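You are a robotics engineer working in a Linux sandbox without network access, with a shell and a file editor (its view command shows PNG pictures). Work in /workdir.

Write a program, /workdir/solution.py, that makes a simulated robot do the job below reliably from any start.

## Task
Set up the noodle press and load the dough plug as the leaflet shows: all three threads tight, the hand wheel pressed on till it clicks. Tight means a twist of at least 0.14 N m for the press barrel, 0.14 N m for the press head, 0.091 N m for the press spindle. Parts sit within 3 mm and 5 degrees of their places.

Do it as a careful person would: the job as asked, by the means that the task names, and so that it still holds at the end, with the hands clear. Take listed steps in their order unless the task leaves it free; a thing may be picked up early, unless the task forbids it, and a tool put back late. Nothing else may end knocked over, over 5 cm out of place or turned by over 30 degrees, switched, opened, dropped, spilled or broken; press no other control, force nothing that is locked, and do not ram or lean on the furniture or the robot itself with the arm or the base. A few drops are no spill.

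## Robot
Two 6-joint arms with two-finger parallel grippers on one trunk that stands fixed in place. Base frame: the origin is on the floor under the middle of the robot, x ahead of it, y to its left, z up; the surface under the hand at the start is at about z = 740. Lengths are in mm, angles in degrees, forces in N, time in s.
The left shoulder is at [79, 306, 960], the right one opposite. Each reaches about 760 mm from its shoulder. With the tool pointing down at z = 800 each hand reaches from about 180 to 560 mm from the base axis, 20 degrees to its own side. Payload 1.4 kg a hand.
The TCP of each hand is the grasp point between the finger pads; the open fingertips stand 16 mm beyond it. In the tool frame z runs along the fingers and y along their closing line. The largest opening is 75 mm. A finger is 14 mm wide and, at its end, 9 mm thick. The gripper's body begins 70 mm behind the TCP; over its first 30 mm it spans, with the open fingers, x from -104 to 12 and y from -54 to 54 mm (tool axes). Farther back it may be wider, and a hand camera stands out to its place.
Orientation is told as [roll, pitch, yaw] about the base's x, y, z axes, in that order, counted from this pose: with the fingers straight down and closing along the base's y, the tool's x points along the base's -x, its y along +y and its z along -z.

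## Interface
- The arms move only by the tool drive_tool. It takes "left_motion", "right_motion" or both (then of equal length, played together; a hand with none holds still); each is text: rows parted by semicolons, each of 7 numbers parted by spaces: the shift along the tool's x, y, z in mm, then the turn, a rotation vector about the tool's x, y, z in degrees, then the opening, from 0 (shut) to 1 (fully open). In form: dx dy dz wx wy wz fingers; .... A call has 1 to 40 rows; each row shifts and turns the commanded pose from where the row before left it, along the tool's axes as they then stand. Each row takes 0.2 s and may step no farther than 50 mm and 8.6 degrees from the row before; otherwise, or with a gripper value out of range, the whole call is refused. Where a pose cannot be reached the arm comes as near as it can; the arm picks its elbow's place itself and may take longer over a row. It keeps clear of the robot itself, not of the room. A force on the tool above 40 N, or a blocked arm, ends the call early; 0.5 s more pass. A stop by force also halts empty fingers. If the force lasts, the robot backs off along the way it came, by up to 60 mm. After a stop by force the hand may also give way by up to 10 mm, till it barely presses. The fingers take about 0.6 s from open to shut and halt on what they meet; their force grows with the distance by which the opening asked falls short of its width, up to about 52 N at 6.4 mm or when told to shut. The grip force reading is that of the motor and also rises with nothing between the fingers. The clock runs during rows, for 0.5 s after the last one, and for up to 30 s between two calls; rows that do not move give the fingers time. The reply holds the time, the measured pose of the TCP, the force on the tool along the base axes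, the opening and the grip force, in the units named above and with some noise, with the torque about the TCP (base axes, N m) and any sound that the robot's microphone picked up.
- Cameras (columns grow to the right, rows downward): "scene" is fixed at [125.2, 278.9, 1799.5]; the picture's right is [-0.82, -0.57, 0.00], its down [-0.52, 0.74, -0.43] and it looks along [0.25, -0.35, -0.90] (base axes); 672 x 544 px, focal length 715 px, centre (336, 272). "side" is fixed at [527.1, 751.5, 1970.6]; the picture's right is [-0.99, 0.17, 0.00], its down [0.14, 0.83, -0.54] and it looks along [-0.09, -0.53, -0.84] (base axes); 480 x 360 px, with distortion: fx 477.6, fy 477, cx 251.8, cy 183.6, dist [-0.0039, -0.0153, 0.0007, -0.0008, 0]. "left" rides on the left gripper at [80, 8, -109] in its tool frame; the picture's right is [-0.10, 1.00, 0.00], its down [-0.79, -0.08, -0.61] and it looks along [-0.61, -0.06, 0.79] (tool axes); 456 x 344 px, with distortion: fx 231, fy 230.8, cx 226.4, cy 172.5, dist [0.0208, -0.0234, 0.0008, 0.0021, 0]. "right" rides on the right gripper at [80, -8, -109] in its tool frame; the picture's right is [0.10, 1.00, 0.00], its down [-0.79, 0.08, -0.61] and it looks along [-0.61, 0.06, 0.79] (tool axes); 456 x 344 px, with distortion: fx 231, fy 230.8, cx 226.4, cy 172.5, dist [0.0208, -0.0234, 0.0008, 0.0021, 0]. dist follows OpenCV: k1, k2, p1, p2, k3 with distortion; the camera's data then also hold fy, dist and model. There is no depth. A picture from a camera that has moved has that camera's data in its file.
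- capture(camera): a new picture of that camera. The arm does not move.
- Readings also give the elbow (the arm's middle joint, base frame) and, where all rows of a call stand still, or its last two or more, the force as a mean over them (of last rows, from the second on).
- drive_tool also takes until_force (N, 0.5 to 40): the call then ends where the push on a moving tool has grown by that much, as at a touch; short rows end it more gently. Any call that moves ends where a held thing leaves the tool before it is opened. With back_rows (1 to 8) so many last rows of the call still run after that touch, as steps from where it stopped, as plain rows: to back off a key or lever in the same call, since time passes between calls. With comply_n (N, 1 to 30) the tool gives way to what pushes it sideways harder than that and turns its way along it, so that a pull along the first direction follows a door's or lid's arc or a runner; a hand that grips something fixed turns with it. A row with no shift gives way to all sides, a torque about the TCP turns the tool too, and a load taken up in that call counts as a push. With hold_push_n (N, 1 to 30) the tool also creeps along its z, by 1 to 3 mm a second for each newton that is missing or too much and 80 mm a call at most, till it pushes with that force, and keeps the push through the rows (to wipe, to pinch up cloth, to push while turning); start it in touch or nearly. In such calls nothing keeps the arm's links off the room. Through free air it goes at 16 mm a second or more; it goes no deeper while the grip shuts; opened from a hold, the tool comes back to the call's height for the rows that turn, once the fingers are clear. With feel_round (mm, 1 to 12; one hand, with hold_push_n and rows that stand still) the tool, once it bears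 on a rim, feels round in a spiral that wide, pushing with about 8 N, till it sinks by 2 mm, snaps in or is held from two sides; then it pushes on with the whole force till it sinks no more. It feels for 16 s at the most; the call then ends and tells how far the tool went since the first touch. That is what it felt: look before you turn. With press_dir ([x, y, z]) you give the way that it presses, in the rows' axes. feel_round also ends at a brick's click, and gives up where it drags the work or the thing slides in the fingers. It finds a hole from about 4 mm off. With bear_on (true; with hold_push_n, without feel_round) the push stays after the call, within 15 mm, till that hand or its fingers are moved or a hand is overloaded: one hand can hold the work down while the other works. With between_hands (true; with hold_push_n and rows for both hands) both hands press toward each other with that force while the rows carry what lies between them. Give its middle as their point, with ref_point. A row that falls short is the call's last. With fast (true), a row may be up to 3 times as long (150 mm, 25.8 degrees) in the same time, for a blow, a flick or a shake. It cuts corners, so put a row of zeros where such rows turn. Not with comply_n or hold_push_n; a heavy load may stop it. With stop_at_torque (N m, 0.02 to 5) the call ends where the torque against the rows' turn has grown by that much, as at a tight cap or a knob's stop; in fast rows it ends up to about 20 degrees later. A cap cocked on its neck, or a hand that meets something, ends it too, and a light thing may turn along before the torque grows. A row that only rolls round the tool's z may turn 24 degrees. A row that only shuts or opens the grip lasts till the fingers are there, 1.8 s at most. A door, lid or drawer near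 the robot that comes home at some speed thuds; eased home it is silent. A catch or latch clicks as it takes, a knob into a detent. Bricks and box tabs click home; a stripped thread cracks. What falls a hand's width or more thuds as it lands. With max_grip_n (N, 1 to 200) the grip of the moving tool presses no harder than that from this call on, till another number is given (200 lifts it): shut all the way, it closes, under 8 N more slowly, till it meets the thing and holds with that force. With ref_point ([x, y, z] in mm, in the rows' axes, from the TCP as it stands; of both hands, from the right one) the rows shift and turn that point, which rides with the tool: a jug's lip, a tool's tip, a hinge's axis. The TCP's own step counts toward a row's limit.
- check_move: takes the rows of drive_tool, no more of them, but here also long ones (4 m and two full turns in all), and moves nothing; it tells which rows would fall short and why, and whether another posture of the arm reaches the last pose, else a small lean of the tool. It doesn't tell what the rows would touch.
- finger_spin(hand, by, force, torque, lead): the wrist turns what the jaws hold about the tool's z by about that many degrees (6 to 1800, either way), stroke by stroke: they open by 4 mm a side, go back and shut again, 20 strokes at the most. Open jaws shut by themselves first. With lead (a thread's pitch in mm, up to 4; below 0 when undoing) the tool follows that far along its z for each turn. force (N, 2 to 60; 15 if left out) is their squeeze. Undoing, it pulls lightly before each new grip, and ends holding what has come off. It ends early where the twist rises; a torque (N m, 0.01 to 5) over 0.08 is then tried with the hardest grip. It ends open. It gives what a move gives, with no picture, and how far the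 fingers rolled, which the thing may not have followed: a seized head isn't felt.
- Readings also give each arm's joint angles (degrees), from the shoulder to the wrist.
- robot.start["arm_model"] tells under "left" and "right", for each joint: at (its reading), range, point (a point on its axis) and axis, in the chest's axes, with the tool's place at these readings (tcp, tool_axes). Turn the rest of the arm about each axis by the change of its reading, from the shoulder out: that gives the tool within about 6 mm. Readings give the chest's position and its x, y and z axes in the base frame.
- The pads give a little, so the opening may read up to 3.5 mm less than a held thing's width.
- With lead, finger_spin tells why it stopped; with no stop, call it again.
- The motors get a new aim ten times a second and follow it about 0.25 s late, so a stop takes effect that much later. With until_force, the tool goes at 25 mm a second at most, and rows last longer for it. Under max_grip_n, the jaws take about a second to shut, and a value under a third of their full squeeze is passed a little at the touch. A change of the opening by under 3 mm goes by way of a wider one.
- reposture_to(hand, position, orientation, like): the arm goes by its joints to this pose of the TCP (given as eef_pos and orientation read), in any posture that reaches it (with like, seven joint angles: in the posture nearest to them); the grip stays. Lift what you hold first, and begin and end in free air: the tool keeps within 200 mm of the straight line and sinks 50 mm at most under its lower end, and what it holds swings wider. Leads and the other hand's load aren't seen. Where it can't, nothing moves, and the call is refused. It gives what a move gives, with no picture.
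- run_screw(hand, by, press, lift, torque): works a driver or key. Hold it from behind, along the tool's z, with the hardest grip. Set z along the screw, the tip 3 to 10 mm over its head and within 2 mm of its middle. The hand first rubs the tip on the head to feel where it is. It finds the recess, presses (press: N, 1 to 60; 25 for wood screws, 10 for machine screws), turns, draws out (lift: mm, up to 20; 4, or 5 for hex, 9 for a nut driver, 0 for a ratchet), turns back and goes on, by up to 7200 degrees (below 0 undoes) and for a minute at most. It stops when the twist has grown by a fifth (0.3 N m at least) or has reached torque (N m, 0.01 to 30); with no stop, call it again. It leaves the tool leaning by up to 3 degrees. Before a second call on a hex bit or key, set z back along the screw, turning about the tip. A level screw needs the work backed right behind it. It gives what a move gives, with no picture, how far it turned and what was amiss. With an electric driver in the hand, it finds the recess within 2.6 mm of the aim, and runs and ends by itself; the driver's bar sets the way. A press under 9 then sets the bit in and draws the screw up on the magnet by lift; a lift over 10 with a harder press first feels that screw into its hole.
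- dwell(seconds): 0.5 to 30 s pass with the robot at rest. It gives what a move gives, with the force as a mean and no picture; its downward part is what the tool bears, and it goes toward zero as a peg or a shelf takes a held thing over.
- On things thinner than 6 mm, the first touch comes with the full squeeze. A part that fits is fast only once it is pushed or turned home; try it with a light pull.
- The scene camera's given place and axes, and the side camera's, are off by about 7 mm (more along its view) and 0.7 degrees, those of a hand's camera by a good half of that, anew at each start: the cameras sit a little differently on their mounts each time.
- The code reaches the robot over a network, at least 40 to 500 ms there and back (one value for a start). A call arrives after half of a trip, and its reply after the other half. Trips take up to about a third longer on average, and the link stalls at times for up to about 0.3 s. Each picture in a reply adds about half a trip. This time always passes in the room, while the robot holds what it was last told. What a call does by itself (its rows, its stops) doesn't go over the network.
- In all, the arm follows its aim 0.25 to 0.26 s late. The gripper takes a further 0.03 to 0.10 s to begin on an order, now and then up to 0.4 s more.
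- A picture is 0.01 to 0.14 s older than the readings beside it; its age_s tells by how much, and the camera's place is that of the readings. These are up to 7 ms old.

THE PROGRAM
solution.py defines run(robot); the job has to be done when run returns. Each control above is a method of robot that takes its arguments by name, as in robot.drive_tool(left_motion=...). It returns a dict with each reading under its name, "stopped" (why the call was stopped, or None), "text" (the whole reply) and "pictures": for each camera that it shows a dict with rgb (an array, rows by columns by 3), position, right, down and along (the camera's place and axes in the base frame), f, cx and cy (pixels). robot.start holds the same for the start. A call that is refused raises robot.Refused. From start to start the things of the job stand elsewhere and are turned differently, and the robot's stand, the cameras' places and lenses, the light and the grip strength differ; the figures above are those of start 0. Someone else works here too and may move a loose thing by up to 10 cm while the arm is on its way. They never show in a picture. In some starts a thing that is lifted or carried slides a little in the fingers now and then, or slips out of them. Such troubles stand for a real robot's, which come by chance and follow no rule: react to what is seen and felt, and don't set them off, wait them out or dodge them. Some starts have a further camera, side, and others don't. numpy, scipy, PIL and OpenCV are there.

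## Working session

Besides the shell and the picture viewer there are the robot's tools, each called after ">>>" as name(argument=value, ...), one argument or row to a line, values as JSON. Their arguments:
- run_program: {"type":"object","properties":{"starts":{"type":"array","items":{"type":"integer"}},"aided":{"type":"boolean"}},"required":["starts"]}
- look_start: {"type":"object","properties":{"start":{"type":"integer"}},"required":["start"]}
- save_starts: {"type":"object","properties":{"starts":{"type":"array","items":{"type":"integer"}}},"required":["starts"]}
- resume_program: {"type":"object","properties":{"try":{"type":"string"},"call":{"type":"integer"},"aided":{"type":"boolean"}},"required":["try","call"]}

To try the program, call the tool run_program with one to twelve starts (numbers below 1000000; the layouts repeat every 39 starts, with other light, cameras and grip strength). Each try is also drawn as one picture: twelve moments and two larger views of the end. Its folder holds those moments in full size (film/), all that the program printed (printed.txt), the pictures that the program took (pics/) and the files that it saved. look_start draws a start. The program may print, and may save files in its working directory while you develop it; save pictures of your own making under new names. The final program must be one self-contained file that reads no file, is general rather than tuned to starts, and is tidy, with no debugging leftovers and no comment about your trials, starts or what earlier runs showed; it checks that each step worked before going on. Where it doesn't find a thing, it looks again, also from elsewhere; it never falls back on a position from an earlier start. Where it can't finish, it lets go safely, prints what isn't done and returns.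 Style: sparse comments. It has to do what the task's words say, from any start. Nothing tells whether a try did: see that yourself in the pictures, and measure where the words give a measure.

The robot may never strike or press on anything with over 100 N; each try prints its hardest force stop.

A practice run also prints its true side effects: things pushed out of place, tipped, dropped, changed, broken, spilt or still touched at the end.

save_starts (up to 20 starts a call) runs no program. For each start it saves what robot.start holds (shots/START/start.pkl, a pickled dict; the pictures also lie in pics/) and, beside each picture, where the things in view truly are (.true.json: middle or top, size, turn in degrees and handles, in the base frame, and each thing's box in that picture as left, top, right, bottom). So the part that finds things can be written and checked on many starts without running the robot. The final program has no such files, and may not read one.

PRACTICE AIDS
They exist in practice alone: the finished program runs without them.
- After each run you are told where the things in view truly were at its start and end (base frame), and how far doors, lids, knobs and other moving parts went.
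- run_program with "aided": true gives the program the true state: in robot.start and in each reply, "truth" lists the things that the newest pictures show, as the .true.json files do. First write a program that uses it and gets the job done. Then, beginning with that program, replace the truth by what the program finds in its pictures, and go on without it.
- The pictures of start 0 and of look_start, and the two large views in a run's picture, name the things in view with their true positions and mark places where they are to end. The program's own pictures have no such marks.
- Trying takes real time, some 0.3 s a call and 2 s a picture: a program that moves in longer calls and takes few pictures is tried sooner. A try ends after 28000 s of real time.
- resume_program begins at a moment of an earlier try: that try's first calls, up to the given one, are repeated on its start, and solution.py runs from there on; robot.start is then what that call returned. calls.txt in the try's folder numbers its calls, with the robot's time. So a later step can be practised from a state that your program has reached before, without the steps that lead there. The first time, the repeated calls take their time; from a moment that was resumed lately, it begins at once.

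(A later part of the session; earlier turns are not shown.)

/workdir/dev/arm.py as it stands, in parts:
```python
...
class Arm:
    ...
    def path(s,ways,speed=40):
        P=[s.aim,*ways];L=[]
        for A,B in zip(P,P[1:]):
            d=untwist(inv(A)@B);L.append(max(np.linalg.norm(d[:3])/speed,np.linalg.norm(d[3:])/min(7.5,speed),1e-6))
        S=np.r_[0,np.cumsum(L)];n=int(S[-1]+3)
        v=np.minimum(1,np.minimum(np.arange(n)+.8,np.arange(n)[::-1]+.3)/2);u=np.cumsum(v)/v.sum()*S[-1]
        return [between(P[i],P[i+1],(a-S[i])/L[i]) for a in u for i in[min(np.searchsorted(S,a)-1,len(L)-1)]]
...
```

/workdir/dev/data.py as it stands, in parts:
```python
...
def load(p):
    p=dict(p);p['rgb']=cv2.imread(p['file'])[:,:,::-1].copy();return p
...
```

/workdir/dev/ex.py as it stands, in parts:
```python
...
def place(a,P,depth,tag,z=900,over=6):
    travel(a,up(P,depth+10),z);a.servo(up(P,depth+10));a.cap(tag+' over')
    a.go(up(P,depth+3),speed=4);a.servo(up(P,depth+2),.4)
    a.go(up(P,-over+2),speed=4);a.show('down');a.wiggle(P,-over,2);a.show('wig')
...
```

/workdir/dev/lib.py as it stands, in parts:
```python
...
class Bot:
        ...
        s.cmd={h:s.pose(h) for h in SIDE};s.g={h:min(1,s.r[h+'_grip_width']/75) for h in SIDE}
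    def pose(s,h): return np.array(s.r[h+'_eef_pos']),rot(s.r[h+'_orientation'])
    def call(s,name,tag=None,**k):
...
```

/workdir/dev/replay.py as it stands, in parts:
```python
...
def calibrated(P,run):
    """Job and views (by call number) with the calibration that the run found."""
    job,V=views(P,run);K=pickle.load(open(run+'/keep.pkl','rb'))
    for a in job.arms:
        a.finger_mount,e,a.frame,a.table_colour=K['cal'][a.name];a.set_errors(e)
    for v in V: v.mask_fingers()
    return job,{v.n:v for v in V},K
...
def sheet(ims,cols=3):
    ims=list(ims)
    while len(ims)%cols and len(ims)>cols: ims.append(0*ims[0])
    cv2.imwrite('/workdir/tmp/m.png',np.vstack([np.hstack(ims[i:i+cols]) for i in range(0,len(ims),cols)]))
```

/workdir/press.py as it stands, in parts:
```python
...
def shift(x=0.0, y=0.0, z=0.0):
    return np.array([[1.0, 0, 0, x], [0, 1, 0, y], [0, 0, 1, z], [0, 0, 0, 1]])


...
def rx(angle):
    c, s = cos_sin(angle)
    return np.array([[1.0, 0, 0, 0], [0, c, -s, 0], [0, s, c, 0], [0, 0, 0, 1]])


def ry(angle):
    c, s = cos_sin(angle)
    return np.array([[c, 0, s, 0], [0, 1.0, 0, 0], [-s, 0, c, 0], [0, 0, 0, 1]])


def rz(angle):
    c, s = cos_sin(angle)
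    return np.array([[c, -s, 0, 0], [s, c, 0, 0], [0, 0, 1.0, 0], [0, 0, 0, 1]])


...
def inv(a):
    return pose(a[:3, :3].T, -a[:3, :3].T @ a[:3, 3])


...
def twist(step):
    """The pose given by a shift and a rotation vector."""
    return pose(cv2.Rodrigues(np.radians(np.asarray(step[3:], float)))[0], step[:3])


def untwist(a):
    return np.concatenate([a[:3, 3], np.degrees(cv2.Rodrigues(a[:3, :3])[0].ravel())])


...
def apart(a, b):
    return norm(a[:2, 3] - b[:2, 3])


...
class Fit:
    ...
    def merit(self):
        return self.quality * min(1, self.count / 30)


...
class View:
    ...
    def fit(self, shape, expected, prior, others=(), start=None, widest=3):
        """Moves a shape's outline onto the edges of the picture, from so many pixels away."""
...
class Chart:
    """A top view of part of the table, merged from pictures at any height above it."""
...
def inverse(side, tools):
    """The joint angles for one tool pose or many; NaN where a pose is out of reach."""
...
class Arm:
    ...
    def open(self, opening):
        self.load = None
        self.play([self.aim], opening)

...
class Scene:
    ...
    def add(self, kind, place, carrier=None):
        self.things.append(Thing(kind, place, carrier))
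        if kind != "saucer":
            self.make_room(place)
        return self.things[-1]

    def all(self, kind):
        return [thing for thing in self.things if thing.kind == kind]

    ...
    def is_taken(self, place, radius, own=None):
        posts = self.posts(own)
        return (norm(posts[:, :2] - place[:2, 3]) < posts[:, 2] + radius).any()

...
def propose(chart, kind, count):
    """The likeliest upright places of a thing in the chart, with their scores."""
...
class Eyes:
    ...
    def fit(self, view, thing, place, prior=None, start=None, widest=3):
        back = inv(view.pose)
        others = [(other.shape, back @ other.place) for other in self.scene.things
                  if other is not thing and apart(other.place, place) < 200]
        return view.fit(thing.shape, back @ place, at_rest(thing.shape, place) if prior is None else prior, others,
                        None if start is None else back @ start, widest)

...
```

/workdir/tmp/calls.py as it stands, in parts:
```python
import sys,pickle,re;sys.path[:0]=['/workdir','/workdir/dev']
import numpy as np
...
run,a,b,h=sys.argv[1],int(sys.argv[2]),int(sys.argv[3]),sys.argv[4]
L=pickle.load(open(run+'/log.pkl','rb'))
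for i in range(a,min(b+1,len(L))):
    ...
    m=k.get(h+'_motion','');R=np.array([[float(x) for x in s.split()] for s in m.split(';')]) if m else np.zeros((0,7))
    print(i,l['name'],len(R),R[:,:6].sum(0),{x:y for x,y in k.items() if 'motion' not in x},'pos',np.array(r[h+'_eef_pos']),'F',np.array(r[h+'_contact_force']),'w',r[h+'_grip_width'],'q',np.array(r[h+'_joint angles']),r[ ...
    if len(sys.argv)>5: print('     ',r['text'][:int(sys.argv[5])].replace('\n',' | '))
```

```bash
cd /workdir; grep -vE '^      ' runs/032_start1/trace.txt | grep -v 'play' | sed -n '4,200p' | cut -c1-185 | grep -vE 'track (rack|spindle|saucer|wheel|head|piston|plug) True'
```

```text
  70  144.3 fit_part ======== dish cpu34
  72  174.3   track dish True q0.86/182 [315.6 158.6 739.7] y0 l0.1 true[314 160 740] t0 err[1.6 -1.4 -0.3]
  72  174.3   track foot True q0.83/507 [335.7 -2.5 739.5] y110 l0.3 true[336 0 740] t0 err[-0.3 -2.5 -0.5]
  72  174.3   track cradle True q0.85/485 [396.8 304.8 739.9] y44 l0.2 true[394 306 740] t0 err[3.0 -1.7 -0.1]
  77  183.6   track dish True q0.85/176 [315.5 158.7 739.7] y0 l0.2 true[314 160 740] t0 err[1.5 -1.3 -0.3]
  81  191.6   shut F[-1 -0 1] Mz0.01 w4.2 z768.2
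  81  191.6   take_hold left tilt22 q[40 45 96 54 106 39] left[1.4 -0.8 -0.1 0.2 0.3 -0.1]
  83  194.3   load q0.78/198 best0.79 of 81   d [-1.1 0.1 3.4 2.3 5.2 -0.6] [313.7 160.7 775.5] y-0 l6.1 true[314 163 768] t6 err[-0.3 -2.3 7.5]
  83  194.3 put berth [335.7 -4.5 754.0] y110 l0.0
  89  210.5   load q0.76/197 best0.81 of 81  !! slid d [3.2 3.2 -4.4 3.9 -5.1 -1.3] [338.0 -6.9 763.3] y-91 l6.3 true[335 -1 766] t1 err[3.0 -5.9 -2.7]
  89  210.5   track foot True q0.79/299 [336.5 -2.5 741.2] y110 l0.3 true[336 0 740] t0 err[0.5 -2.5 1.2]
  94  221.0   load q0.81/161 best0.81 of 81   d [0.1 0.2 -0.2 0.4 0.2 -0.1] [336.6 -2.7 770.3] y-90 l0.4 true[335 2 768] t6 err[1.6 -4.7 2.3]
  94  221.0   track foot True q0.80/319 [336.1 -3.2 741.1] y110 l0.3 true[336 0 740] t0 err[0.1 -3.2 1.1]
  94  221.0   line_up (160, None) tilt16 q[62 35 100 36 104 -29] bias[-0.1 -0.3 -0.0 -0.1 0.6 -0.2]
 100  235.3   sink True off[-2.3 1.2 -1.9] F[-0 0 1] Mz-0.03 w4.2 z788.0 true[332 4 750] t6 err[1.5 -5.9 2.9]
 103  240.2 check 
 106  244.0   track foot True q0.84/181 best0.84 of 2 [337.0 -3.6 739.6] y110 l0.3 true[336 0 740] t0 err[1.0 -3.6 -0.4]
 108  247.6   track foot True q0.87/183 best0.87 of 2 [335.0 -4.4 740.4] y110 l0.1 true[336 0 740] t0 err[-1.0 -4.4 0.4]
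 110  252.2   track foot True q0.82/197 best0.82 of 2 [336.2 -4.3 739.8] y110 l0.4 true[336 0 740] t0 err[0.2 -4.3 -0.2]
 110  252.2 check TROUBLE the dish does not sit right
 110  252.2 recover !! dish true[332 4 751] t5 err[-2.1 -5.3 5.5]
 113  264.3   track dish True q0.84/198 best0.84 of 2 [331.3 -0.0 756.4] y-90 l4.4 true[332 4 751] t5 err[-0.7 -4.0 5.4]
 113  264.3   track barrel True q0.81/301 [495.6 11.7 740.2] y-0 l0.9 true[497 19 740] t0 err[-1.4 -7.3 0.2]
 117  271.6   track dish True q0.82/197 [334.9 -0.9 754.3] y-90 l5.1 true[332 4 751] t5 err[2.9 -4.9 3.3]
 117  271.6   close_in !! False
 119  274.8   track dish True q0.82/177 [332.4 -0.0 755.8] y-90 l4.6 true[332 4 751] t5 err[0.4 -4.0 4.8]
 119  274.8   track barrel True q0.80/301 [495.1 11.4 740.9] y-0 l0.9 true[497 19 740] t0 err[-1.9 -7.6 0.9]
 122  280.0   track dish True q0.83/196 [334.5 -0.5 754.3] y-90 l5.1 true[332 4 751] t5 err[2.5 -4.5 3.3]
 129  293.8   shut F[-1 -2 3] Mz0.08 w3.0 z782.9
 129  293.8   take_hold right tilt23 q[62 50 82 49 110 2] left[-1.0 3.0 -1.0 -0.7 -0.5 0.1]
 131  296.5   load q0.77/190 best0.77 of 81   d [3.3 -4.0 4.7 0.3 -7.5 -2.2] [328.8 -7.6 783.9] y-92 l8.3 true[332 1 774] t7 err[-3.2 -8.6 9.9]
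 131  296.5 put berth [336.2 -4.3 753.8] y110 l0.0
 136  308.0   load q0.77/190 best0.78 of 81   d [0.1 0.1 0.0 -0.5 0.3 -0.0] [336.0 -3.8 767.0] y-70 l0.7 true[339 4 762] t1 err[-3.0 -7.8 5.0]
 136  308.0   track foot True q0.81/347 [336.4 -6.0 741.0] y110 l0.2 true[336 0 740] t0 err[0.4 -6.0 1.0]
 139  314.6   load q0.77/190 best0.78 of 81   d [0.1 -0.7 0.3 0.2 -0.5 -0.2] [336.5 -6.0 769.5] y-71 l0.7 true[340 1 764] t1 err[-3.5 -7.0 5.5]
 139  314.6   track foot True q0.79/340 [336.0 -5.4 740.8] y110 l0.2 true[336 0 740] t0 err[-0.0 -5.4 0.8]
 139  314.6   line_up (180, None) tilt20 q[61 34 107 26 103 -22] bias[-0.1 -0.3 0.3 -0.5 0.5 -0.1]
 145  330.9   feel_round r1.7 f2.5 F[0 0 4] Mz-0.01 w3.0 z785.1 true[340 3 755] t2 err[-3.6 -8.4 4.9] 
 146  334.9   feel_round r2.4 f3.5 F[-2 -1 4] Mz0.01 w2.8 z784.4 true[340 3 754] t3 err[-3.5 -8.3 5.4] 
 147  339.2   feel_round r3.1 f4.5 F[-1 -0 4] Mz-0.01 w2.8 z784.0 true[341 3 754] t3 err[-4.9 -7.9 4.9] 
 148  343.9   feel_round r3.8 f5.5 F[-2 -1 5] Mz0.00 w2.7 z783.2 true[341 3 753] t4 err[-4.7 -8.1 5.3] 
 149  349.0   feel_round r4.5 f6.5 F[-1 -1 6] Mz0.06 w2.7 z782.5 true[341 3 753] t4 err[-4.1 -8.2 4.6] 
 149  349.0   sink True off[0.6 -0.0 2.3] F[-1 -1 6] Mz0.06 w2.7 z782.5 true[341 3 753] t4 err[-4.1 -8.2 4.6]
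 152  353.9 check 
 155  357.8   track foot True q0.86/176 best0.86 of 2 [336.2 -5.0 740.6] y110 l0.1 true[336 0 740] t0 err[0.2 -5.0 0.6]
 157  361.8   track foot True q0.88/183 best0.88 of 2 [335.8 -5.1 740.3] y110 l0.4 true[336 0 740] t0 err[-0.2 -5.1 0.3]
 159  366.9   track foot True q0.77/203 best0.77 of 2 [334.2 -5.3 739.9] y110 l0.2 true[336 0 740] t0 err[-1.8 -5.3 -0.1]
 159  366.9 check TROUBLE the dish does not sit right
 159  366.9 recover !! dish true[342 2 752] t5 err[-2.1 -2.7 4.6]
 161  373.4   track dish True q0.82/197 best0.87 of 2 [342.7 -1.6 757.4] y-70 l5.6 true[342 2 752] t5 err[0.7 -3.6 5.4]
 161  373.4   track barrel True q0.78/277 [495.1 11.7 741.0] y-0 l0.4 true[497 19 740] t0 err[-1.9 -7.3 1.0]
 164  378.9   track dish True q0.87/174 [343.7 -2.9 757.5] y-70 l5.7 true[342 2 752] t5 err[1.7 -4.9 5.5]
 168  387.1   shut F[-0 1 1] Mz-0.01 w2.1 z785.4
 168  387.1   take_hold right tilt22 q[62 40 99 33 108 -20] left[-1.0 -0.1 -0.5 0.0 -0.2 -0.1]
 170  389.8   load q0.86/160 best0.86 of 81   d [2.6 1.6 -0.0 5.0 -0.9 -1.9] [344.7 -6.7 788.4] y-72 l4.8 true[343 -1 783] t5 err[1.7 -5.7 5.4]
 170  389.8 put berth [334.2 -5.3 753.9] y110 l0.0
 174  398.8   load q0.85/158 best0.86 of 81   d [0.1 0.2 -0.1 0.1 -0.1 -0.0] [334.1 -4.4 766.5] y-80 l0.1 true[334 1 766] t0 err[0.1 -5.4 0.5]
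 174  398.8   track foot True q0.78/318 [336.6 -6.0 740.8] y110 l0.3 true[336 0 740] t0 err[0.6 -6.0 0.8]
 178  407.2   load q0.86/158 best0.86 of 81   d [-0.1 0.0 -0.1 -0.0 0.1 0.0] [336.4 -5.4 767.7] y-80 l0.2 true[336 -1 767] t0 err[0.4 -4.4 0.7]
 178  407.2   track foot True q0.78/320 [336.2 -5.2 741.0] y110 l0.2 true[336 0 740] t0 err[0.2 -5.2 1.0]
 178  407.2   line_up (170, None) tilt17 q[61 43 89 46 104 -12] bias[0.0 -0.3 0.5 -0.3 0.3 -0.1]
 181  416.1   sink True off[-1.4 -0.5 -0.7] F[0 1 3] Mz-0.01 w2.1 z786.2 true[335 0 754] t0 err[-0.5 -5.8 0.0]
 184  420.9 check 
 185  420.9   check  q0.82/169 [-0.7 -1.6 -0.4 0.7 -0.4 0.0] true[335 0 754] t0 err[1.2 -5.2 1.0]
 185  420.9 fit_part ======== leg cpu53
 188  431.2   track leg True q0.82/95 [520.5 175.9 745.7] y79 l0.2 true[519 183 746] t0 err[1.5 -7.1 -0.3]
 188  431.2   track barrel True q0.82/299 [495.9 13.7 740.4] y-0 l0.3 true[497 19 740] t0 err[-1.1 -5.3 0.4]
 193  440.5   track leg True q0.82/95 [522.0 177.7 745.2] y79 l0.1 true[519 183 746] t0 err[3.0 -5.3 -0.8]
 196  448.6   shut F[-7 2 -0] Mz0.05 w11.0 z810.3
 196  448.6   take_hold left tilt10 q[14 53 65 52 90 0] left[-0.8 -0.9 -1.8 -0.0 -0.2 -0.0]
 198  451.3   load q0.83/74 best0.83 of 81   d [0.6 -0.2 -0.9 -0.2 -0.2 -0.0] [519.6 178.9 776.2] y79 l0.5 true[516 184 777] t1 err[3.6 -5.1 -0.8]
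 198  451.3 put berth [401.1 -16.7 755.0] y110 l0.0
 203  464.6   load q0.85/74 best0.86 of 81   d [-0.0 0.5 0.4 0.2 0.2 0.0] [400.2 -17.5 784.3] y50 l0.5 true[399 -13 785] t1 err[1.2 -4.5 -0.7]
 203  464.6   track foot True q0.86/243 [337.2 -3.5 739.9] y110 l0.2 true[336 0 740] t0 err[1.2 -3.5 -0.1]
 206  470.8   load q0.84/74 best0.85 of 81   d [-0.0 -0.0 -0.1 0.1 0.0 0.0] [401.9 -14.6 780.9] y50 l0.3 true[401 -9 782] t0 err[0.9 -5.6 -1.1]
 206  470.8   track foot True q0.85/242 [336.9 -3.9 739.7] y110 l0.3 true[336 0 740] t0 err[0.9 -3.9 -0.3]
 206  470.8   line_up (300, None) tilt10 q[42 48 66 56 90 0] bias[-0.3 -0.2 -0.3 0.0 -0.1 -0.3]
 215  494.3   sink True off[0.5 -0.4 -0.8] F[0 -1 1] Mz-0.01 w10.9 z818.5 true[401 -11 754] t1 err[1.1 -4.3 -1.2]
 218  499.6 check 
 219  499.6   check  q0.78/102 [-1.1 -0.3 -1.8 0.1 -0.5 0.0] true[401 -10 754] t0 err[0.9 -5.1 -0.3]
 219  499.6 fit_part ======== leg cpu57
 221  504.5   track leg True q0.83/96 [530.4 226.7 745.4] y79 l0.2 true[528 232 746] t0 err[2.4 -5.3 -0.6]
 225  511.7   track leg True q0.77/96 [531.3 226.7 745.0] y79 l0.3 true[528 232 746] t0 err[3.3 -5.3 -1.0]
 229  519.7   shut F[-4 0 0] Mz0.00 w11.3 z811.6
 229  519.7   take_hold left tilt10 q[8 52 66 52 92 9] left[-0.3 -0.1 -0.3 -0.0 0.1 -0.0]
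 231  522.4   load q0.86/76 best0.86 of 81   d [0.6 -0.3 -0.3 -0.1 -0.2 -0.0] [527.4 228.2 774.2] y79 l0.9 true[524 233 775] t1 err[3.4 -4.8 -0.8]
 231  522.4 put berth [294.7 -54.7 753.7] y110 l0.0
 235  535.1   load q0.86/77 best0.86 of 81   d [0.1 0.4 0.2 -0.1 -0.1 -0.0] [293.7 -53.9 780.5] y20 l0.3 true[293 -50 781] t0 err[0.7 -3.9 -0.5]
 235  535.1   track foot True q0.82/279 [336.4 -3.7 740.2] y110 l0.3 true[336 0 740] t0 err[0.4 -3.7 0.2]
 235  535.1   line_up (270, None) tilt10 q[56 38 82 49 90 -1] bias[-0.2 -0.1 -0.2 -0.0 -0.0 -0.0]
 244  558.4   sink True off[0.2 -0.2 -1.1] F[-1 -0 1] Mz0.02 w11.3 z819.8 true[295 -51 754] t0 err[-0.4 -3.8 -0.9]
 247  563.7 check 
 248  563.7   check  q0.82/99 [-0.9 -0.4 -3.2 -0.1 0.5 0.0] true[295 -51 754] t0 err[-0.9 -3.4 0.2]
 248  563.7 fit_part ======== leg cpu60
 250  569.4   track leg True q0.80/98 [538.8 276.7 745.8] y79 l0.6 true[537 281 746] t0 err[1.8 -4.3 -0.2]
 254  576.7   track leg True q0.81/97 [539.8 276.9 745.8] y79 l0.7 true[537 281 746] t0 err[2.8 -4.1 -0.2]
 258  584.9   shut F[-2 0 0] Mz0.02 w11.1 z811.3
 258  584.9   take_hold left tilt10 q[2 53 64 53 91 3] left[-0.8 2.0 -1.3 -0.0 -0.1 -0.2]
 260  587.6   load q0.86/74 best0.86 of 81   d [0.3 -0.5 -0.8 -0.7 0.1 0.1] [537.5 277.2 775.1] y79 l0.4 true[534 282 775] t1 err[3.5 -4.8 0.1]
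 260  587.6 put berth [313.6 58.2 754.2] y110 l0.0
 265  601.1   load q0.88/75 best0.89 of 81   d [0.4 0.8 -0.9 -0.1 -0.5 -0.1] [312.3 59.7 781.0] y30 l0.4 true[312 62 780] t1 err[0.3 -2.3 1.0]
 265  601.1   track foot True q0.75/387 [335.9 -2.8 740.1] y111 l1.0 true[336 0 740] t0 err[-0.1 -2.8 0.1]
 265  601.1   line_up (280, None) tilt9 q[44 23 106 42 89 -4] bias[-0.3 0.2 -0.7 0.3 0.0 0.1]
 271  619.2   sink True off[0.5 -0.5 0.3] F[1 0 2] Mz-0.02 w10.8 z821.8 true[313 61 754] t1 err[-0.2 -2.7 0.5]
 274  624.6 check 
 275  624.6   check  q0.84/104 [-0.4 0.4 0.8 0.2 -0.1 -0.0] true[312 61 754] t0 err[0.2 -2.2 0.1]
 275  624.6 fit_part ======== cradle cpu63
 277  630.1   track cradle True q0.78/499 [396.6 303.1 739.3] y44 l0.6 true[394 306 740] t0 err[2.8 -3.4 -0.7]
 281  637.4   track cradle True q0.79/495 [396.4 303.0 739.8] y44 l0.5 true[394 306 740] t0 err[2.6 -3.4 -0.2]
 284  643.1   shut F[1 0 1] Mz-0.02 w48.3 z765.9
 284  643.1   take_hold left tilt0 q[-2 38 105 37 90 9] left[1.6 0.9 1.1 -0.1 0.1 -0.0]
 286  645.8   load q0.75/406 best0.75 of 81   d [-0.1 0.9 -0.5 -0.5 0.2 -0.1] [393.0 303.2 772.0] y44 l0.6 true[391 306 772] t0 err[2.1 -3.2 -0.0]
 286  645.8 put berth [335.9 -2.8 829.1] y111 l0.0
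 287  651.8 line_up TROUBLE the left arm stopped in row 11 (left hand): the held thing left the tool; the commanded pose is now the measured one
 287  651.8 put TROUBLE the left arm stopped in row 11 (left hand): the held thing left the tool; the commanded pose is now the measured one
 287  651.8 transfer TROUBLE the left arm stopped in row 11 (left hand): the held thing left the tool; the commanded pose is now the measured one
 287  651.8 recover !! cradle true[389 305 740] t0 err[3.7 -1.6 32.0]
 290  657.7 search !! cradle cpu65
 292  660.2   suspects q0.83/537 best0.83 of 7 ['[392.7 300.0 738.7] y37 l0.8', '[392.6 300.0 738.9] y37 l0.4'] true[389 305 740] t0 err[7.1 -1.8 -0.2]
 296  670.6   suspects q0.82/540 best0.83 of 6 ['[392.6 300.0 738.8] y37 l0.8', '[392.5 300.0 739.0] y37 l0.5'] true[389 305 740] t0 err[7.1 -1.8 -0.2]
 296  670.6   suspects q0.83/509 best0.83 of 6 ['[392.6 300.6 738.8] y38 l0.2', '[392.6 300.6 738.8] y38 l0.4'] true[389 305 740] t0 err[7.1 -1.8 -0.2]
 296  670.6   examine q0.83/538 best0.83 of 10 [392.7 300.0 738.5] y37 l1.0
 296  670.6   search !! True [392.7 300.0 738.5] y37 l1.0 true[389 305 740] t0 err[3.4 -4.9 -1.5] cpu69
 298  677.2   track cradle True q0.81/506 [391.8 300.2 739.2] y38 l0.8 true[389 305 740] t0 err[2.5 -4.6 -0.8]
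 301  682.6   track cradle True q0.79/495 [391.5 301.0 739.8] y38 l0.4 true[389 305 740] t0 err[2.2 -3.8 -0.2]
 305  690.1   shut F[-0 1 2] Mz-0.02 w48.1 z764.8
 305  690.1   take_hold left tilt0 q[-2 38 107 36 90 4] left[-0.0 -0.0 -0.0 -0.2 0.2 0.2]
 307  692.8   load q0.74/395 best0.75 of 81   d [-0.0 0.9 -0.9 -0.5 0.2 -0.0] [387.8 301.8 770.8] y38 l0.9 true[385 306 770] t1 err[2.5 -4.0 0.8]
 307  692.8 put berth [335.9 -2.8 829.1] y111 l0.0
 313  710.8   load q0.79/396 best0.79 of 81   d [0.0 -0.0 0.4 0.1 -0.4 -0.0] [336.0 -2.6 853.0] y-9 l0.5 true[336 2 853] t1 err[-0.2 -4.3 -0.0]
 313  710.8   track foot True q0.80/277 [336.2 -4.9 740.2] y110 l0.4 true[336 0 740] t0 err[0.2 -4.9 0.2]
 317  721.2   load q0.79/396 best0.79 of 81   d [-0.0 -0.0 -0.1 0.1 0.1 -0.0] [336.7 -5.2 855.1] y-10 l0.1 true[337 -1 856] t0 err[-0.3 -3.8 -0.9]
 317  721.2   track foot True q0.80/284 [335.4 -4.4 740.4] y110 l0.5 true[336 0 740] t0 err[-0.6 -4.4 0.4]
 317  721.2   line_up (240, None) tilt0 q[47 44 66 70 89 5] bias[0.2 -0.1 -0.5 0.3 0.1 -0.1]
 322  738.0   sink True off[0.7 -0.6 -1.1] F[1 -1 0] Mz0.00 w48.1 z853.8 true[336 -1 829] t0 err[0.2 -3.6 -0.7]
 325  742.9 check 
 326  742.9   check  q0.80/485 [0.5 -0.2 -1.3 -0.9 -0.1 -0.0] true[336 -0 829] t0 err[-0.5 -4.0 0.4]
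 326  742.9 fit_part ======== die cpu79
 329  752.6   track die True q0.82/89 [303.1 -156.8 738.5] y0 l0.3 true[307 -153 740] t0 err[-3.9 -3.8 -1.5]
 329  752.6   track foot True q0.76/296 [334.7 -4.3 740.1] y110 l0.4 true[336 0 740] t0 err[-1.3 -4.3 0.1]
 332  758.3   track die True q0.79/90 [303.9 -157.3 737.4] y0 l0.7 true[307 -153 740] t0 err[-3.1 -4.3 -2.6]
 336  765.9   shut F[-1 1 1] Mz0.00 w40.5 z760.4
 336  765.9   take_hold right tilt0 q[30 31 120 29 87 -0] left[-0.7 -0.4 -1.0 0.0 -0.2 0.1]
 338  768.6   load q0.90/61 best0.90 of 81   d [-0.2 0.1 0.8 0.6 -0.8 0.0] [302.4 -157.6 771.0] y-0 l0.6 true[305 -153 773] t0 err[-2.6 -4.6 -2.0]
 338  768.6 put berth [335.4 -4.4 839.9] y-10 l0.0
 344  784.4   load q0.87/61 best0.87 of 81   d [-0.1 0.0 0.0 -0.0 0.2 0.0] [335.3 -3.3 854.6] y20 l0.1 true[336 0 856] t1 err[-0.7 -3.3 -1.4]
 344  784.4   track cradle True q0.77/375 [334.9 -5.2 829.8] y-10 l0.2 true[336 -0 829] t0 err[-1.0 -4.8 0.8]
 344  784.4   line_up (30, None) tilt1 q[47 44 67 69 87 -4] bias[0.0 -1.0 0.5 -0.0 0.2 -0.2]
 347  794.7   sink True off[0.4 0.4 -0.7] F[2 1 -1] Mz0.04 w40.6 z861.7 true[336 0 841] t1 err[-0.6 -4.6 -1.4]
 350  799.6 check 
 351  799.6   check  q0.85/67 [-0.5 0.6 -1.4 1.1 1.3 0.0] true[335 0 837] t0 err[-0.1 -5.2 0.8]
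 351  799.6 fit_part ======== barrel cpu83
 353  804.4   track barrel True q0.83/294 [496.6 10.4 741.9] y-0 l0.3 true[497 19 740] t0 err[-0.4 -8.6 1.9]
 356  809.6   track barrel True q0.78/294 [495.8 11.1 741.7] y-0 l0.5 true[497 19 740] t0 err[-1.2 -7.9 1.7]
 359  815.7   shut F[-3 -2 -0] Mz0.01 w49.1 z802.9
 359  815.7   take_hold right tilt20 q[35 59 56 44 84 -10] left[1.5 0.3 1.4 0.1 0.2 -0.2]
 361  818.4   load q0.75/227 best0.75 of 81   d [0.5 0.5 -1.2 0.3 -0.4 0.0] [486.6 4.5 759.2] y-0 l2.5 true[488 11 755] t3 err[-1.4 -6.5 4.2]
 361  818.4 put berth [334.9 -5.2 843.8] y-10 l0.0
 368  836.7   load q0.82/223 best0.82 of 81   d [-0.2 -0.0 0.8 0.6 -0.2 -0.1] [334.3 -5.0 864.9] y30 l0.3 true[335 -1 863] t1 err[-0.7 -4.0 1.9]
 368  836.7   track cradle True q0.74/261 [335.3 -3.2 829.2] y-10 l0.2 true[336 -0 829] t0 err[-0.6 -2.8 0.2]
 368  836.7   line_up (40, (100, -80)) tilt19 q[45 22 90 50 78 -28] bias[0.1 -1.3 -0.2 -0.9 0.0 0.1]
 373  854.1   feel_round r1.7 f2.5 F[-1 -1 0] Mz0.01 w48.9 z910.0 true[336 3 845] t1 err[-1.0 -5.1 3.3] 
 374  858.0   feel_round r2.4 f3.5 F[-1 0 2] Mz0.02 w48.9 z909.7 true[335 3 845] t1 err[0.0 -5.6 3.0] 
 375  862.3   feel_round r3.1 f4.5 F[2 2 4] Mz0.02 w48.9 z909.5 true[335 3 845] t1 err[0.0 -5.5 2.8] 
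 376  867.0   feel_round r3.8 f5.5 F[-1 0 3] Mz-0.02 w48.7 z908.8 true[336 4 843] t2 err[-0.0 -5.0 4.1] 
 377  872.2   feel_round r4.5 f6.5 F[-1 -0 4] Mz-0.02 w48.6 z907.5 true[337 5 841] t4 err[0.5 -3.5 4.9] 
 377  872.2   sink !! False off[1.3 4.2 2.6] F[-1 -0 4] Mz-0.02 w48.6 z907.5 true[337 5 841] t4 err[0.5 -3.5 4.9]
 385  887.6   load q0.79/228 best0.80 of 81   d [-3.8 -4.2 -1.6 -3.3 3.1 0.1] [333.3 -8.8 863.6] y30 l4.7 true[335 -2 859] t6 err[-1.7 -6.8 4.6]
 385  887.6   track cradle True q0.77/233 [335.5 -2.9 828.7] y-10 l0.2 true[336 -0 829] t0 err[-0.4 -2.5 -0.3]
 391  901.8   load q0.81/228 best0.82 of 81   d [-0.0 0.0 -0.1 -0.1 0.1 0.0] [336.0 -1.3 865.4] y30 l0.2 true[336 3 864] t1 err[-0.0 -4.3 1.4]
 391  901.8   track cradle True q0.76/254 [335.7 -3.5 828.9] y-10 l0.3 true[336 -0 829] t0 err[-0.2 -3.1 -0.1]
 391  901.8   line_up (40, (100, -80)) tilt24 q[45 19 94 45 76 -28] bias[0.0 -0.9 -0.3 -1.6 -0.2 0.2]
 400  926.9   feel_round r1.7 f2.5 F[-0 1 0] Mz-0.02 w48.6 z909.1 true[337 3 845] t1 err[-0.5 -5.8 0.6] 
 401  930.8   feel_round r2.4 f3.5 F[-0 -1 0] Mz0.01 w48.6 z908.9 true[337 3 845] t0 err[-1.0 -5.7 0.4] 
 401  930.8   sink True off[0.1 0.0 2.5] F[-0 -1 0] Mz0.01 w48.6 z908.9 true[337 3 845] t0 err[-1.0 -5.7 0.4]
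 402  934.5   feel_round r2.0 f3.0 F[0 0 1] Mz-0.03 w48.6 z909.0 true[337 3 845] t1 err[-0.6 -5.7 0.5] 
 410  955.9   shut F[0 1 1] Mz-0.05 w48.9 z902.9
 416  977.5   shut F[0 1 -0] Mz0.00 w49.2 z903.8
 421  994.0   shut F[-0 -0 1] Mz0.01 w49.1 z902.5
 426 1010.5   shut F[2 -0 1] Mz0.00 w48.9 z900.2
 435 1024.8   tighten True 738 true[335 0 837] t0 err[1.0 -1.3 28.4]
 438 1030.1 check 
 439 1030.1   check  q0.81/294 [1.1 -0.6 0.9 0.9 -0.9 0.0] true[336 0 837] t0 err[-0.3 -3.5 -0.1]
 439 1030.1 fit_part ======== plug cpu95
```

```bash
cd /workdir; grep -vE '^      ' runs/032_start1/trace.txt | sed -n '/======== plug/,$p' | cut -c1-215 | grep -vE 'track (rack|spindle|saucer|wheel|piston|plug) True'; cat > tmp/drift.py <<'E'
import sys,pickle,re,glob,collections;sys.path[:0]=['/workdir','/workdir/dev']
import numpy as np,press as P
np.set_printoptions(suppress=True,precision=1,linewidth=220)
def rd(r,h):
    a,b,c=r[h+'_orientation'];return P.shift(*r[h+'_eef_pos'])@P.rz(c)@P.ry(b)@P.rx(a)@P.ry(180)
C=collections.Counter()
for run in sys.argv[1:]:
  L=pickle.load(open(run+'/log.pkl','rb'));cmd={h:rd(L[0]['r'],h) for h in('left','right')};shown=0
  for i,l in enumerate(L):
    r=l['r']
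    for line in r.get('text','').split('\n'):
        if not re.match(r'(t:|left_|right_|chest|left joints|right joints)',line): C[re.sub(r'[-\d.]+','#',line)[:150]]+=1
    for h in cmd:
        m=l['k'].get(h+'_motion')
        if not m: continue
        for s in m.split(';'): cmd[h]=cmd[h]@P.twist([float(x) for x in s.split()][:6])
        if r['stopped']: cmd[h]=rd(r,h)
        s=1 if h=='left' else -1
        d=P.inverse(s,cmd[h])-P.inverse(s,rd(r,h))
        if not abs(d).max()<3.5 and shown<6: shown+=1;print(run[-7:],i,h,d,P.untwist(P.inv(rd(r,h))@cmd[h]),P.inverse(s,rd(r,h)),[x for x in r['text'].split('\n') if not re.match(r'(t:|left_|right_|chest|left joints|right joints)',x)])
for k,v in C.most_common(): print(v,k)
E
python tmp/drift.py runs/032_start*
```

```text
 439 1030.1 fit_part ======== plug cpu95
 441 1035.5   track head True q0.85/195 [565.2 -276.8 739.3] y0 l0.2 true[566 -267 740] t0 err[-0.8 -9.8 -0.7]
 447 1047.2   shut F[-1 -0 2] Mz0.01 w37.3 z781.1
 447 1047.2   take_hold right tilt10 q[5 22 128 20 88 5] left[-0.6 0.0 0.9 0.1 0.2 -0.5]
 449 1049.9   load q0.82/99 best0.82 of 81   d [-0.3 0.1 -1.0 0.0 0.6 0.0] [349.7 -271.9 774.6] y-0 l1.2 true[354 -267 774] t1 err[-4.3 -4.9 0.6]
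 449 1049.9 put berth [335.7 -3.5 894.9] y11 l0.0
 454 1065.9   load q0.80/99 best0.81 of 81   d [-0.1 0.2 -0.2 0.3 0.4 -0.0] [336.4 -2.9 922.0] y41 l0.6 true[337 0 922] t0 err[-0.6 -2.9 0.0]
 454 1065.9   track barrel True q0.76/250 [334.9 -5.0 837.9] y11 l0.8 true[336 0 837] t0 err[-1.1 -5.0 0.9]
 457 1072.7   load q0.80/99 best0.81 of 81   d [-0.0 -0.1 0.1 -0.1 -0.0 0.0] [335.6 -4.1 924.0] y41 l0.0 true[335 0 924] t1 err[0.6 -4.1 0.0]
 457 1072.7   track barrel True q0.77/249 [335.8 -5.8 837.4] y11 l1.0 true[336 0 837] t0 err[-0.2 -5.8 0.4]
 457 1072.7   line_up (30, None) tilt11 q[47 28 71 68 88 5] bias[0.1 -0.2 0.2 -0.2 -0.1 -0.3]
 462 1089.1   sink True off[-1.4 -0.4 -2.9] F[-1 -1 -2] Mz0.01 w37.3 z933.3 true[334 -2 893] t0 err[-0.0 -4.5 -0.6]
 465 1094.0 check 
 466 1094.0   check  q0.81/41 [-1.5 0.7 -1.6 -0.3 2.2 0.0] true[335 -2 855] t0 err[0.8 -3.8 0.4]
 466 1094.0 fit_part ======== piston cpu101
 476 1114.9   shut F[1 -1 0] Mz0.00 w16.6 z775.9
 476 1114.9   take_hold right tilt10 q[12 12 144 16 82 -33] left[-0.6 -0.4 -1.3 0.1 -0.1 0.1]
 478 1117.6   load q0.79/93 best0.80 of 81   d [0.1 0.4 -0.3 1.3 -0.7 -0.1] [282.7 -256.9 776.2] y-0 l1.1 true[286 -254 777] t0 err[-3.3 -2.9 -0.8]
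 478 1117.6 put berth [335.8 -5.8 897.4] y11 l0.0
 484 1134.9   load q0.81/94 best0.81 of 81   d [-0.2 -0.0 0.2 -0.2 0.2 0.0] [335.7 -5.4 922.4] y1 l0.6 true[335 -4 923] t2 err[0.7 -1.4 -0.6]
 484 1134.9   track barrel True q0.77/237 [334.9 -4.9 836.6] y11 l1.2 true[336 0 837] t0 err[-1.1 -4.9 -0.4]
 484 1134.9   line_up (350, None) tilt8 q[47 32 67 72 88 -0] bias[0.3 -0.4 0.3 -0.1 0.1 -0.2]
 488 1148.9   feel_round r1.7 f2.5 F[-1 -1 2] Mz-0.01 w16.6 z948.3 true[334 -3 913] t1 err[0.6 -2.7 -1.0] 
 489 1152.8   feel_round r2.4 f3.5 F[0 -0 3] Mz0.04 w16.6 z947.8 true[334 -3 913] t1 err[0.3 -2.1 -1.4] 
 490 1157.1   feel_round r3.1 f4.5 F[2 2 4] Mz0.01 w16.6 z947.0 true[334 -2 911] t4 err[0.8 -2.9 -0.2] 
 491 1161.8   feel_round r3.8 f5.5 F[-2 -1 3] Mz-0.02 w16.6 z944.0 true[336 -1 907] t10 err[1.3 -1.9 0.8] 
 493 1168.4   feel_round r1.7 f2.5 F[-0 1 2] Mz-0.04 w16.6 z944.3 true[336 -1 907] t10 err[1.6 -1.8 1.1] 
 494 1172.3   feel_round r2.4 f3.5 F[0 0 3] Mz0.01 w16.6 z944.0 true[336 -1 907] t10 err[2.0 -1.8 0.8] 
 495 1176.6   feel_round r3.1 f4.5 F[2 2 0] Mz0.00 w16.6 z932.5 true[336 0 894] t11 err[1.4 -2.6 2.3] 
 495 1176.6   sink True off[2.4 2.4 -0.3] F[2 2 0] Mz0.00 w16.6 z932.5 true[336 0 894] t11 err[1.4 -2.6 2.3]
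 498 1181.7 check 
 499 1181.7   check  q0.86/64 [2.1 0.9 -1.2 -2.4 0.0 0.0] true[335 -1 895] t0 err[-0.1 -3.9 -0.4]
 499 1181.7 fit_part ======== head cpu105
 501 1187.9   track head True q0.84/206 [563.4 -275.7 740.5] y0 l0.3 true[566 -267 740] t0 err[-2.6 -8.7 0.5]
 507 1199.0   track head True q0.83/205 [563.2 -273.4 740.9] y0 l0.4 true[566 -267 740] t0 err[-2.8 -6.4 0.9]
 511 1206.9   shut F[1 0 1] Mz0.03 w57.7 z761.5
 511 1206.9   take_hold right tilt10 q[3 66 52 52 88 3] left[-0.1 -0.6 -1.3 -0.1 -0.1 -0.1]
 513 1209.6   load q0.77/163 best0.77 of 81   d [-0.4 0.0 0.2 0.1 -0.6 -0.0] [555.5 -273.1 762.6] y-0 l1.3 true[559 -266 760] t2 err[-3.5 -7.1 2.6]
 513 1209.6 put berth [334.9 -4.9 911.6] y11 l0.0
 521 1232.3   load q0.82/166 best0.82 of 81   d [-0.2 0.1 0.3 0.1 -0.3 -0.0] [341.0 -1.7 927.9] y81 l1.9 true[345 1 927] t2 err[-4.0 -2.7 0.9]
 521 1232.3   track barrel False q0.37/194 [334.9 -4.9 836.6] y11 l1.2 true[319 2 835] t13 err[15.9 -6.9 1.6]
 521 1232.3   track foot False q0.66/180 [335.4 -4.4 740.4] y110 l0.5 true[336 0 740] t0 err[-0.6 -4.4 0.4]
 521 1232.3 look_for !! barrel
 522 1237.7 look_for TROUBLE the robot refused a move: row 1 steps farther than a row can; nothing moved
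 522 1237.7 line_up TROUBLE the robot refused a move: row 1 steps farther than a row can; nothing moved
 522 1237.7 put TROUBLE the robot refused a move: row 1 steps farther than a row can; nothing moved
 522 1237.7 transfer TROUBLE the robot refused a move: row 1 steps farther than a row can; nothing moved
 522 1237.7 recover !! head true[338 0 933] t0 err[3.0 -1.7 -5.1]
 523 1240.5 put !! halt [430.0 -400.0 740.0] y0 l0.0
 530 1254.2   load q0.86/165 best0.86 of 81   d [0.4 -0.0 -0.4 -0.0 0.0 0.0] [496.1 6.6 918.7] y52 l12.0 true[492 10 911] t11 err[4.1 -3.4 7.7]
 537 1269.7   load q0.85/165 best0.85 of 81   d [-0.0 0.0 -0.0 -0.0 -0.0 0.0] [496.3 4.8 917.1] y52 l11.6 true[492 7 909] t11 err[4.3 -2.2 8.1]
 544 1284.9   load q0.86/165 best0.86 of 81   d [0.0 0.0 -0.0 0.0 0.0 -0.0] [496.5 5.2 918.5] y52 l11.8 true[493 7 910] t11 err[3.5 -1.8 8.5]
 545 1290.3 line_up TROUBLE the robot refused a move: row 1 steps farther than a row can; nothing moved
 545 1290.3 put TROUBLE the robot refused a move: row 1 steps farther than a row can; nothing moved
 545 1290.3 recover TROUBLE the robot refused a move: row 1 steps farther than a row can; nothing moved
 545 1290.3 fit_part TROUBLE the robot refused a move: row 1 steps farther than a row can; nothing moved
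 545 1290.3 withdraw END 3 left
 546 1292.4     play 48 !!  force on the tool changed by as much as was asked F[1 -0 -2] Mz0.01 w57.7 z929.0 q5 -17 lag[0.0 0.0 0.0 0.0 0.0 0.0] true[489 4 903] t9 err[3.4 -3.1 6.0]
_start0 560 right [ 0.2  1.8 -3.5  1.6  0.  -0.5] [-4.  -0.   0.7 -0.  -0.1 -0.7] [ -9.6  42.8  39.   73.4  80.6 -16.9] []
_start1 517 right [ 1.4  0.3  0.5  4.2 -3.4  1. ] [ 6.4 28.8  2.3 -5.9  2.3  0.2] [ 47.4  29.8  73.   65.7  84.2 -33.9] []
_start1 518 right [ 1.5  0.4  0.9  4.8 -4.1  1. ] [ 8.8 33.2  3.5 -7.   2.8  0.3] [ 47.7  30.   72.6  66.4  83.8 -33.6] []
_start1 519 right [ 1.6  0.6  1.   5.4 -4.6  1. ] [11.  36.5  5.1 -7.9  3.5  0.5] [ 47.8  29.9  72.7  66.8  83.4 -33.5] []
_start1 520 right [ 1.7  0.7  1.3  5.6 -4.6  1.2] [12.8 38.4  6.5 -8.3  3.9  0.8] [ 47.8  30.   72.5  67.1  83.  -33.7] []
_start1 522 right [ 1.5  0.4  0.7  4.9 -3.6  1.1] [ 9.3 31.4  3.4 -6.5  3.1  0.7] [ 48.   30.3  70.8  70.2  82.  -33.7] []
_start1 524 right [-31.8   nan   nan   nan  20.6  10.3] [ 244.7 -264.1   59.4   18.2   22.8   41.7] [ 36.1  62.1  20.   82.4  80.5 -23.4] ['right hand out of reach, approached as far as the arm can: row 9 (row 9: joint 4 at its end (1 is at the shoulder); short by 24.0 mm and 3.0 degrees)']
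start13 71 left [-1.5 -3.1  6.2 -4.3 -1.5 -9.1] [20.6 -2.3  5.2  0.7 -1.1  7.5] [ 56.4   4.5 143.6  17.7 107.6 -23.6] ["left hand out of reach, approached as far as the arm can: row 13 (row 13: the arm would meet the robot's body; short by 4.0 mm and 1.0 degrees)"]
start13 73 left [-1.5 -2.4  6.4 -4.8 -1.5 -9.3] [22.7 -3.3  5.6  0.9 -0.8  7.6] [ 55.1   7.9 144.2  12.9 107.3 -24.9] []
start13 74 left [-1.5 -2.4  6.  -4.3 -1.5 -8.8] [21.  -2.6  4.7  0.8 -0.8  7.2] [ 55.1   7.9 144.6  12.4 107.3 -25.3] []
start13 75 left [-1.7 -2.9  6.1 -4.2 -1.9 -9. ] [20.5 -4.2  2.6  0.9 -1.2  7.2] [ 54.1   6.5 147.    8.8 106.6 -30.1] []
start13 76 left [-2.  -3.   5.8 -3.9 -2.4 -9.1] [19.  -3.2  2.1  1.1 -1.5  7. ] [ 54.    6.  147.3   8.1 106.6 -30.1] []
start13 77 left [-2.  -2.9  5.7 -3.9 -2.3 -8.9] [19.3 -3.1  2.2  1.1 -1.4  6.8] [ 53.8   5.9 147.4   8.1 106.  -30.3] []
_start2 503 left [ 0.   2.  -3.6  2.   0.4  0.5] [-3.1 -3.3  1.4 -0.5  0.  -0.2] [ 48.4  36.6  59.1  60.4 116.6  48.1] []
_start9 684 right [-0.3 -1.6  3.5 -1.8  0.  -0.8] [ 3.   3.1  1.2 -0.1  0.  -0.4] [ -2.4  58.8  36.4  84.3  79.9 -92.3] []
_start9 716 right [-0.4 -3.   6.6 -3.1 -0.1  0. ] [-2.5 -6.5  3.7  0.6  0.1  0.4] [-1.7 62.1 30.5 85.5 91.9 87.2] []
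_start9 722 right [-0.4 -2.9  6.2 -3.2 -0.1 -0.4] [ 4.5  4.   1.9 -0.1 -0.  -0. ] [ -4.2  61.4  31.3  83.6  80.2 -77.1] []
_start9 800 right [ 0.1 -2.4  5.2 -2.6  0.1 -0.2] [ 6.3 -0.   1.3  0.1  0.2 -0.3] [11.5 57.7 38.6 70.  91.4  1.7] []
_start9 844 right [ 0.5 -2.3  5.2 -2.7  0.2  0.3] [ 6.6  3.3  4.   0.2  0.3 -0.2] [39.9 54.1 43.8 80.2 90.7  0.8] []
_start9 866 right [-0.4 -3.8  7.8 -3.  -0.  -0.6] [ 2.9 10.3  1.2 -0.9 -0.  -0. ] [ -2.7  61.5  31.4  85.8  79.9 -92.5] []
1382 taken
20 stopped in row # (right hand): the torque grew by the amount asked; the commanded pose is now the measured one
7 heard: snap
3 stopped in row # (left hand): the torque grew by the amount asked; the commanded pose is now the measured one
3 stops so far: #, the hardest at # N
2 right hand out of reach, approached as far as the arm can: row # (row #: joint # at its end (# is at the shoulder); short by # mm and # degrees)
2 stopped in row # (right hand): the force on the tool changed by as much as was asked; the commanded pose now lies on the row's line, as far along as t
2 heard: thud
2 left hand out of reach, approached as far as the arm can: row # (row #: the arm would meet the robot's body; short by # mm and # degrees)
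1 stopped in row # (left hand): the held thing left the tool; the commanded pose is now the measured one
1 right hand out of reach, approached as far as the arm can: row # (row #: the arm would meet the other arm; short by # mm and # degrees)
1 stopped in row # (left hand): the force on the tool passed its limit at # N (the readings are from after the stop); the commanded pose is now the meas
```

```bash
cd /workdir; cat > tmp/ft.py <<'E'
import sys,time,pickle;sys.path[:0]=['/workdir','/workdir/dev']
import press as P,numpy as np,replay,cv2
np.set_printoptions(suppress=True,precision=2,linewidth=200)
ims=[]
for st,ns in((4,(73,87,90,92)),(8,(95,98,100)),(9,(73,95,98))):
  job,V,K=replay.calibrated(P,f'runs/032_start{st}')
  for k,p in K['things']: job.scene.add(k,p)
  foot=job.scene.all('foot')[0]
  for n in ns:
    v=V[n];chart=P.Chart([v],foot.place[:2,3]-220,foot.place[:2,3]+220)
    t=[t for t in v.truth if t['name']=='press foot'][0]
    print(st,n,t['centre'],[(p[:2,3],round(s,2),bool(job.scene.is_taken(p,0,foot)),round(job.eyes.fit(v,foot,p).merit(),2)) for p,s in P.propose(chart,'foot',3)],[(t.kind) for t in job.scene.things if t is not foot and P.apart(t.place,foot.place)<150])
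    ims.append(v.rgb[:,:,::-1].copy())
replay.sheet(ims,4)
E
python tmp/ft.py
```

```text
4 73 [254.0, 64.0, 756.0] [(array([520.77, 209.38]), np.float64(-0.29), False, np.float64(0.25)), (array([340.77, 256.88]), np.float64(-0.34), False, np.float64(0.31)), (array([260.77, 256.88]), np.float64(-0.34), False, np.float64(0.3))] []
4 87 [254.0, 64.0, 756.0] [(array([260.77,  71.88]), np.float64(-0.23), False, np.float64(0.63)), (array([378.27, 254.38]), np.float64(-0.3), False, np.float64(0.36)), (array([453.27, 256.88]), np.float64(-0.31), True, np.float64(0.43))] []
4 90 [254.0, 64.0, 756.0] [(array([260.77,  69.38]), np.float64(-0.23), False, np.float64(0.7)), (array([143.27, 256.88]), np.float64(-0.32), False, np.float64(0.14)), (array([520.77, -15.62]), np.float64(-0.34), False, np.float64(0.32))] []
4 92 [254.0, 64.0, 756.0] [(array([258.27,  69.38]), np.float64(-0.14), False, np.float64(0.75)), (array([520.77, 256.88]), np.float64(-0.2), False, np.float64(0.42)), (array([515.77, 231.88]), np.float64(-0.25), False, np.float64(0.42))] []
8 95 [492.0, -117.0, 756.0] [(array([691.22,  43.56]), np.float64(-0.18), False, np.float64(0.27)), (array([671.22,  43.56]), np.float64(-0.21), False, np.float64(0.29)), (array([691.22,  23.56]), np.float64(-0.23), False, np.float64(0.3))] []
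8 98 [492.0, -117.0, 756.0] [(array([ 691.22, -386.44]), np.float64(-0.16), False, np.float64(0.24)), (array([691.22,  43.56]), np.float64(-0.16), False, np.float64(0.35)), (array([ 688.72, -351.44]), np.float64(-0.19), False, np.float64(0.35))] []
8 100 [492.0, -117.0, 756.0] [(array([691.22,  43.56]), np.float64(-0.17), False, np.float64(0.44)), (array([ 691.22, -386.44]), np.float64(-0.17), False, np.float64(0.3)), (array([ 691.22, -356.44]), np.float64(-0.2), False, np.float64(0.34))] []
9 73 [420.0, -59.0, 756.0] [(array([649.82,  48.49]), np.float64(-0.29), False, np.float64(0.38)), (array([639.82,  30.99]), np.float64(-0.31), False, np.float64(0.46)), (array([497.32, 100.99]), np.float64(-0.33), False, np.float64(0.32))] []
9 95 [420.0, -59.0, 756.0] [(array([ 649.82, -336.51]), np.float64(-0.17), False, np.float64(0.32)), (array([ 649.82, -316.51]), np.float64(-0.21), False, np.float64(0.33)), (array([ 629.82, -336.51]), np.float64(-0.24), False, np.float64(0.33))] []
9 98 [420.0, -59.0, 756.0] [(array([ 649.82, -319.01]), np.float64(-0.24), False, np.float64(0.44)), (array([ 389.82, -334.01]), np.float64(-0.3), False, np.float64(0.35)), (array([ 357.32, -336.51]), np.float64(-0.31), False, np.float64(0.3))] []
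```

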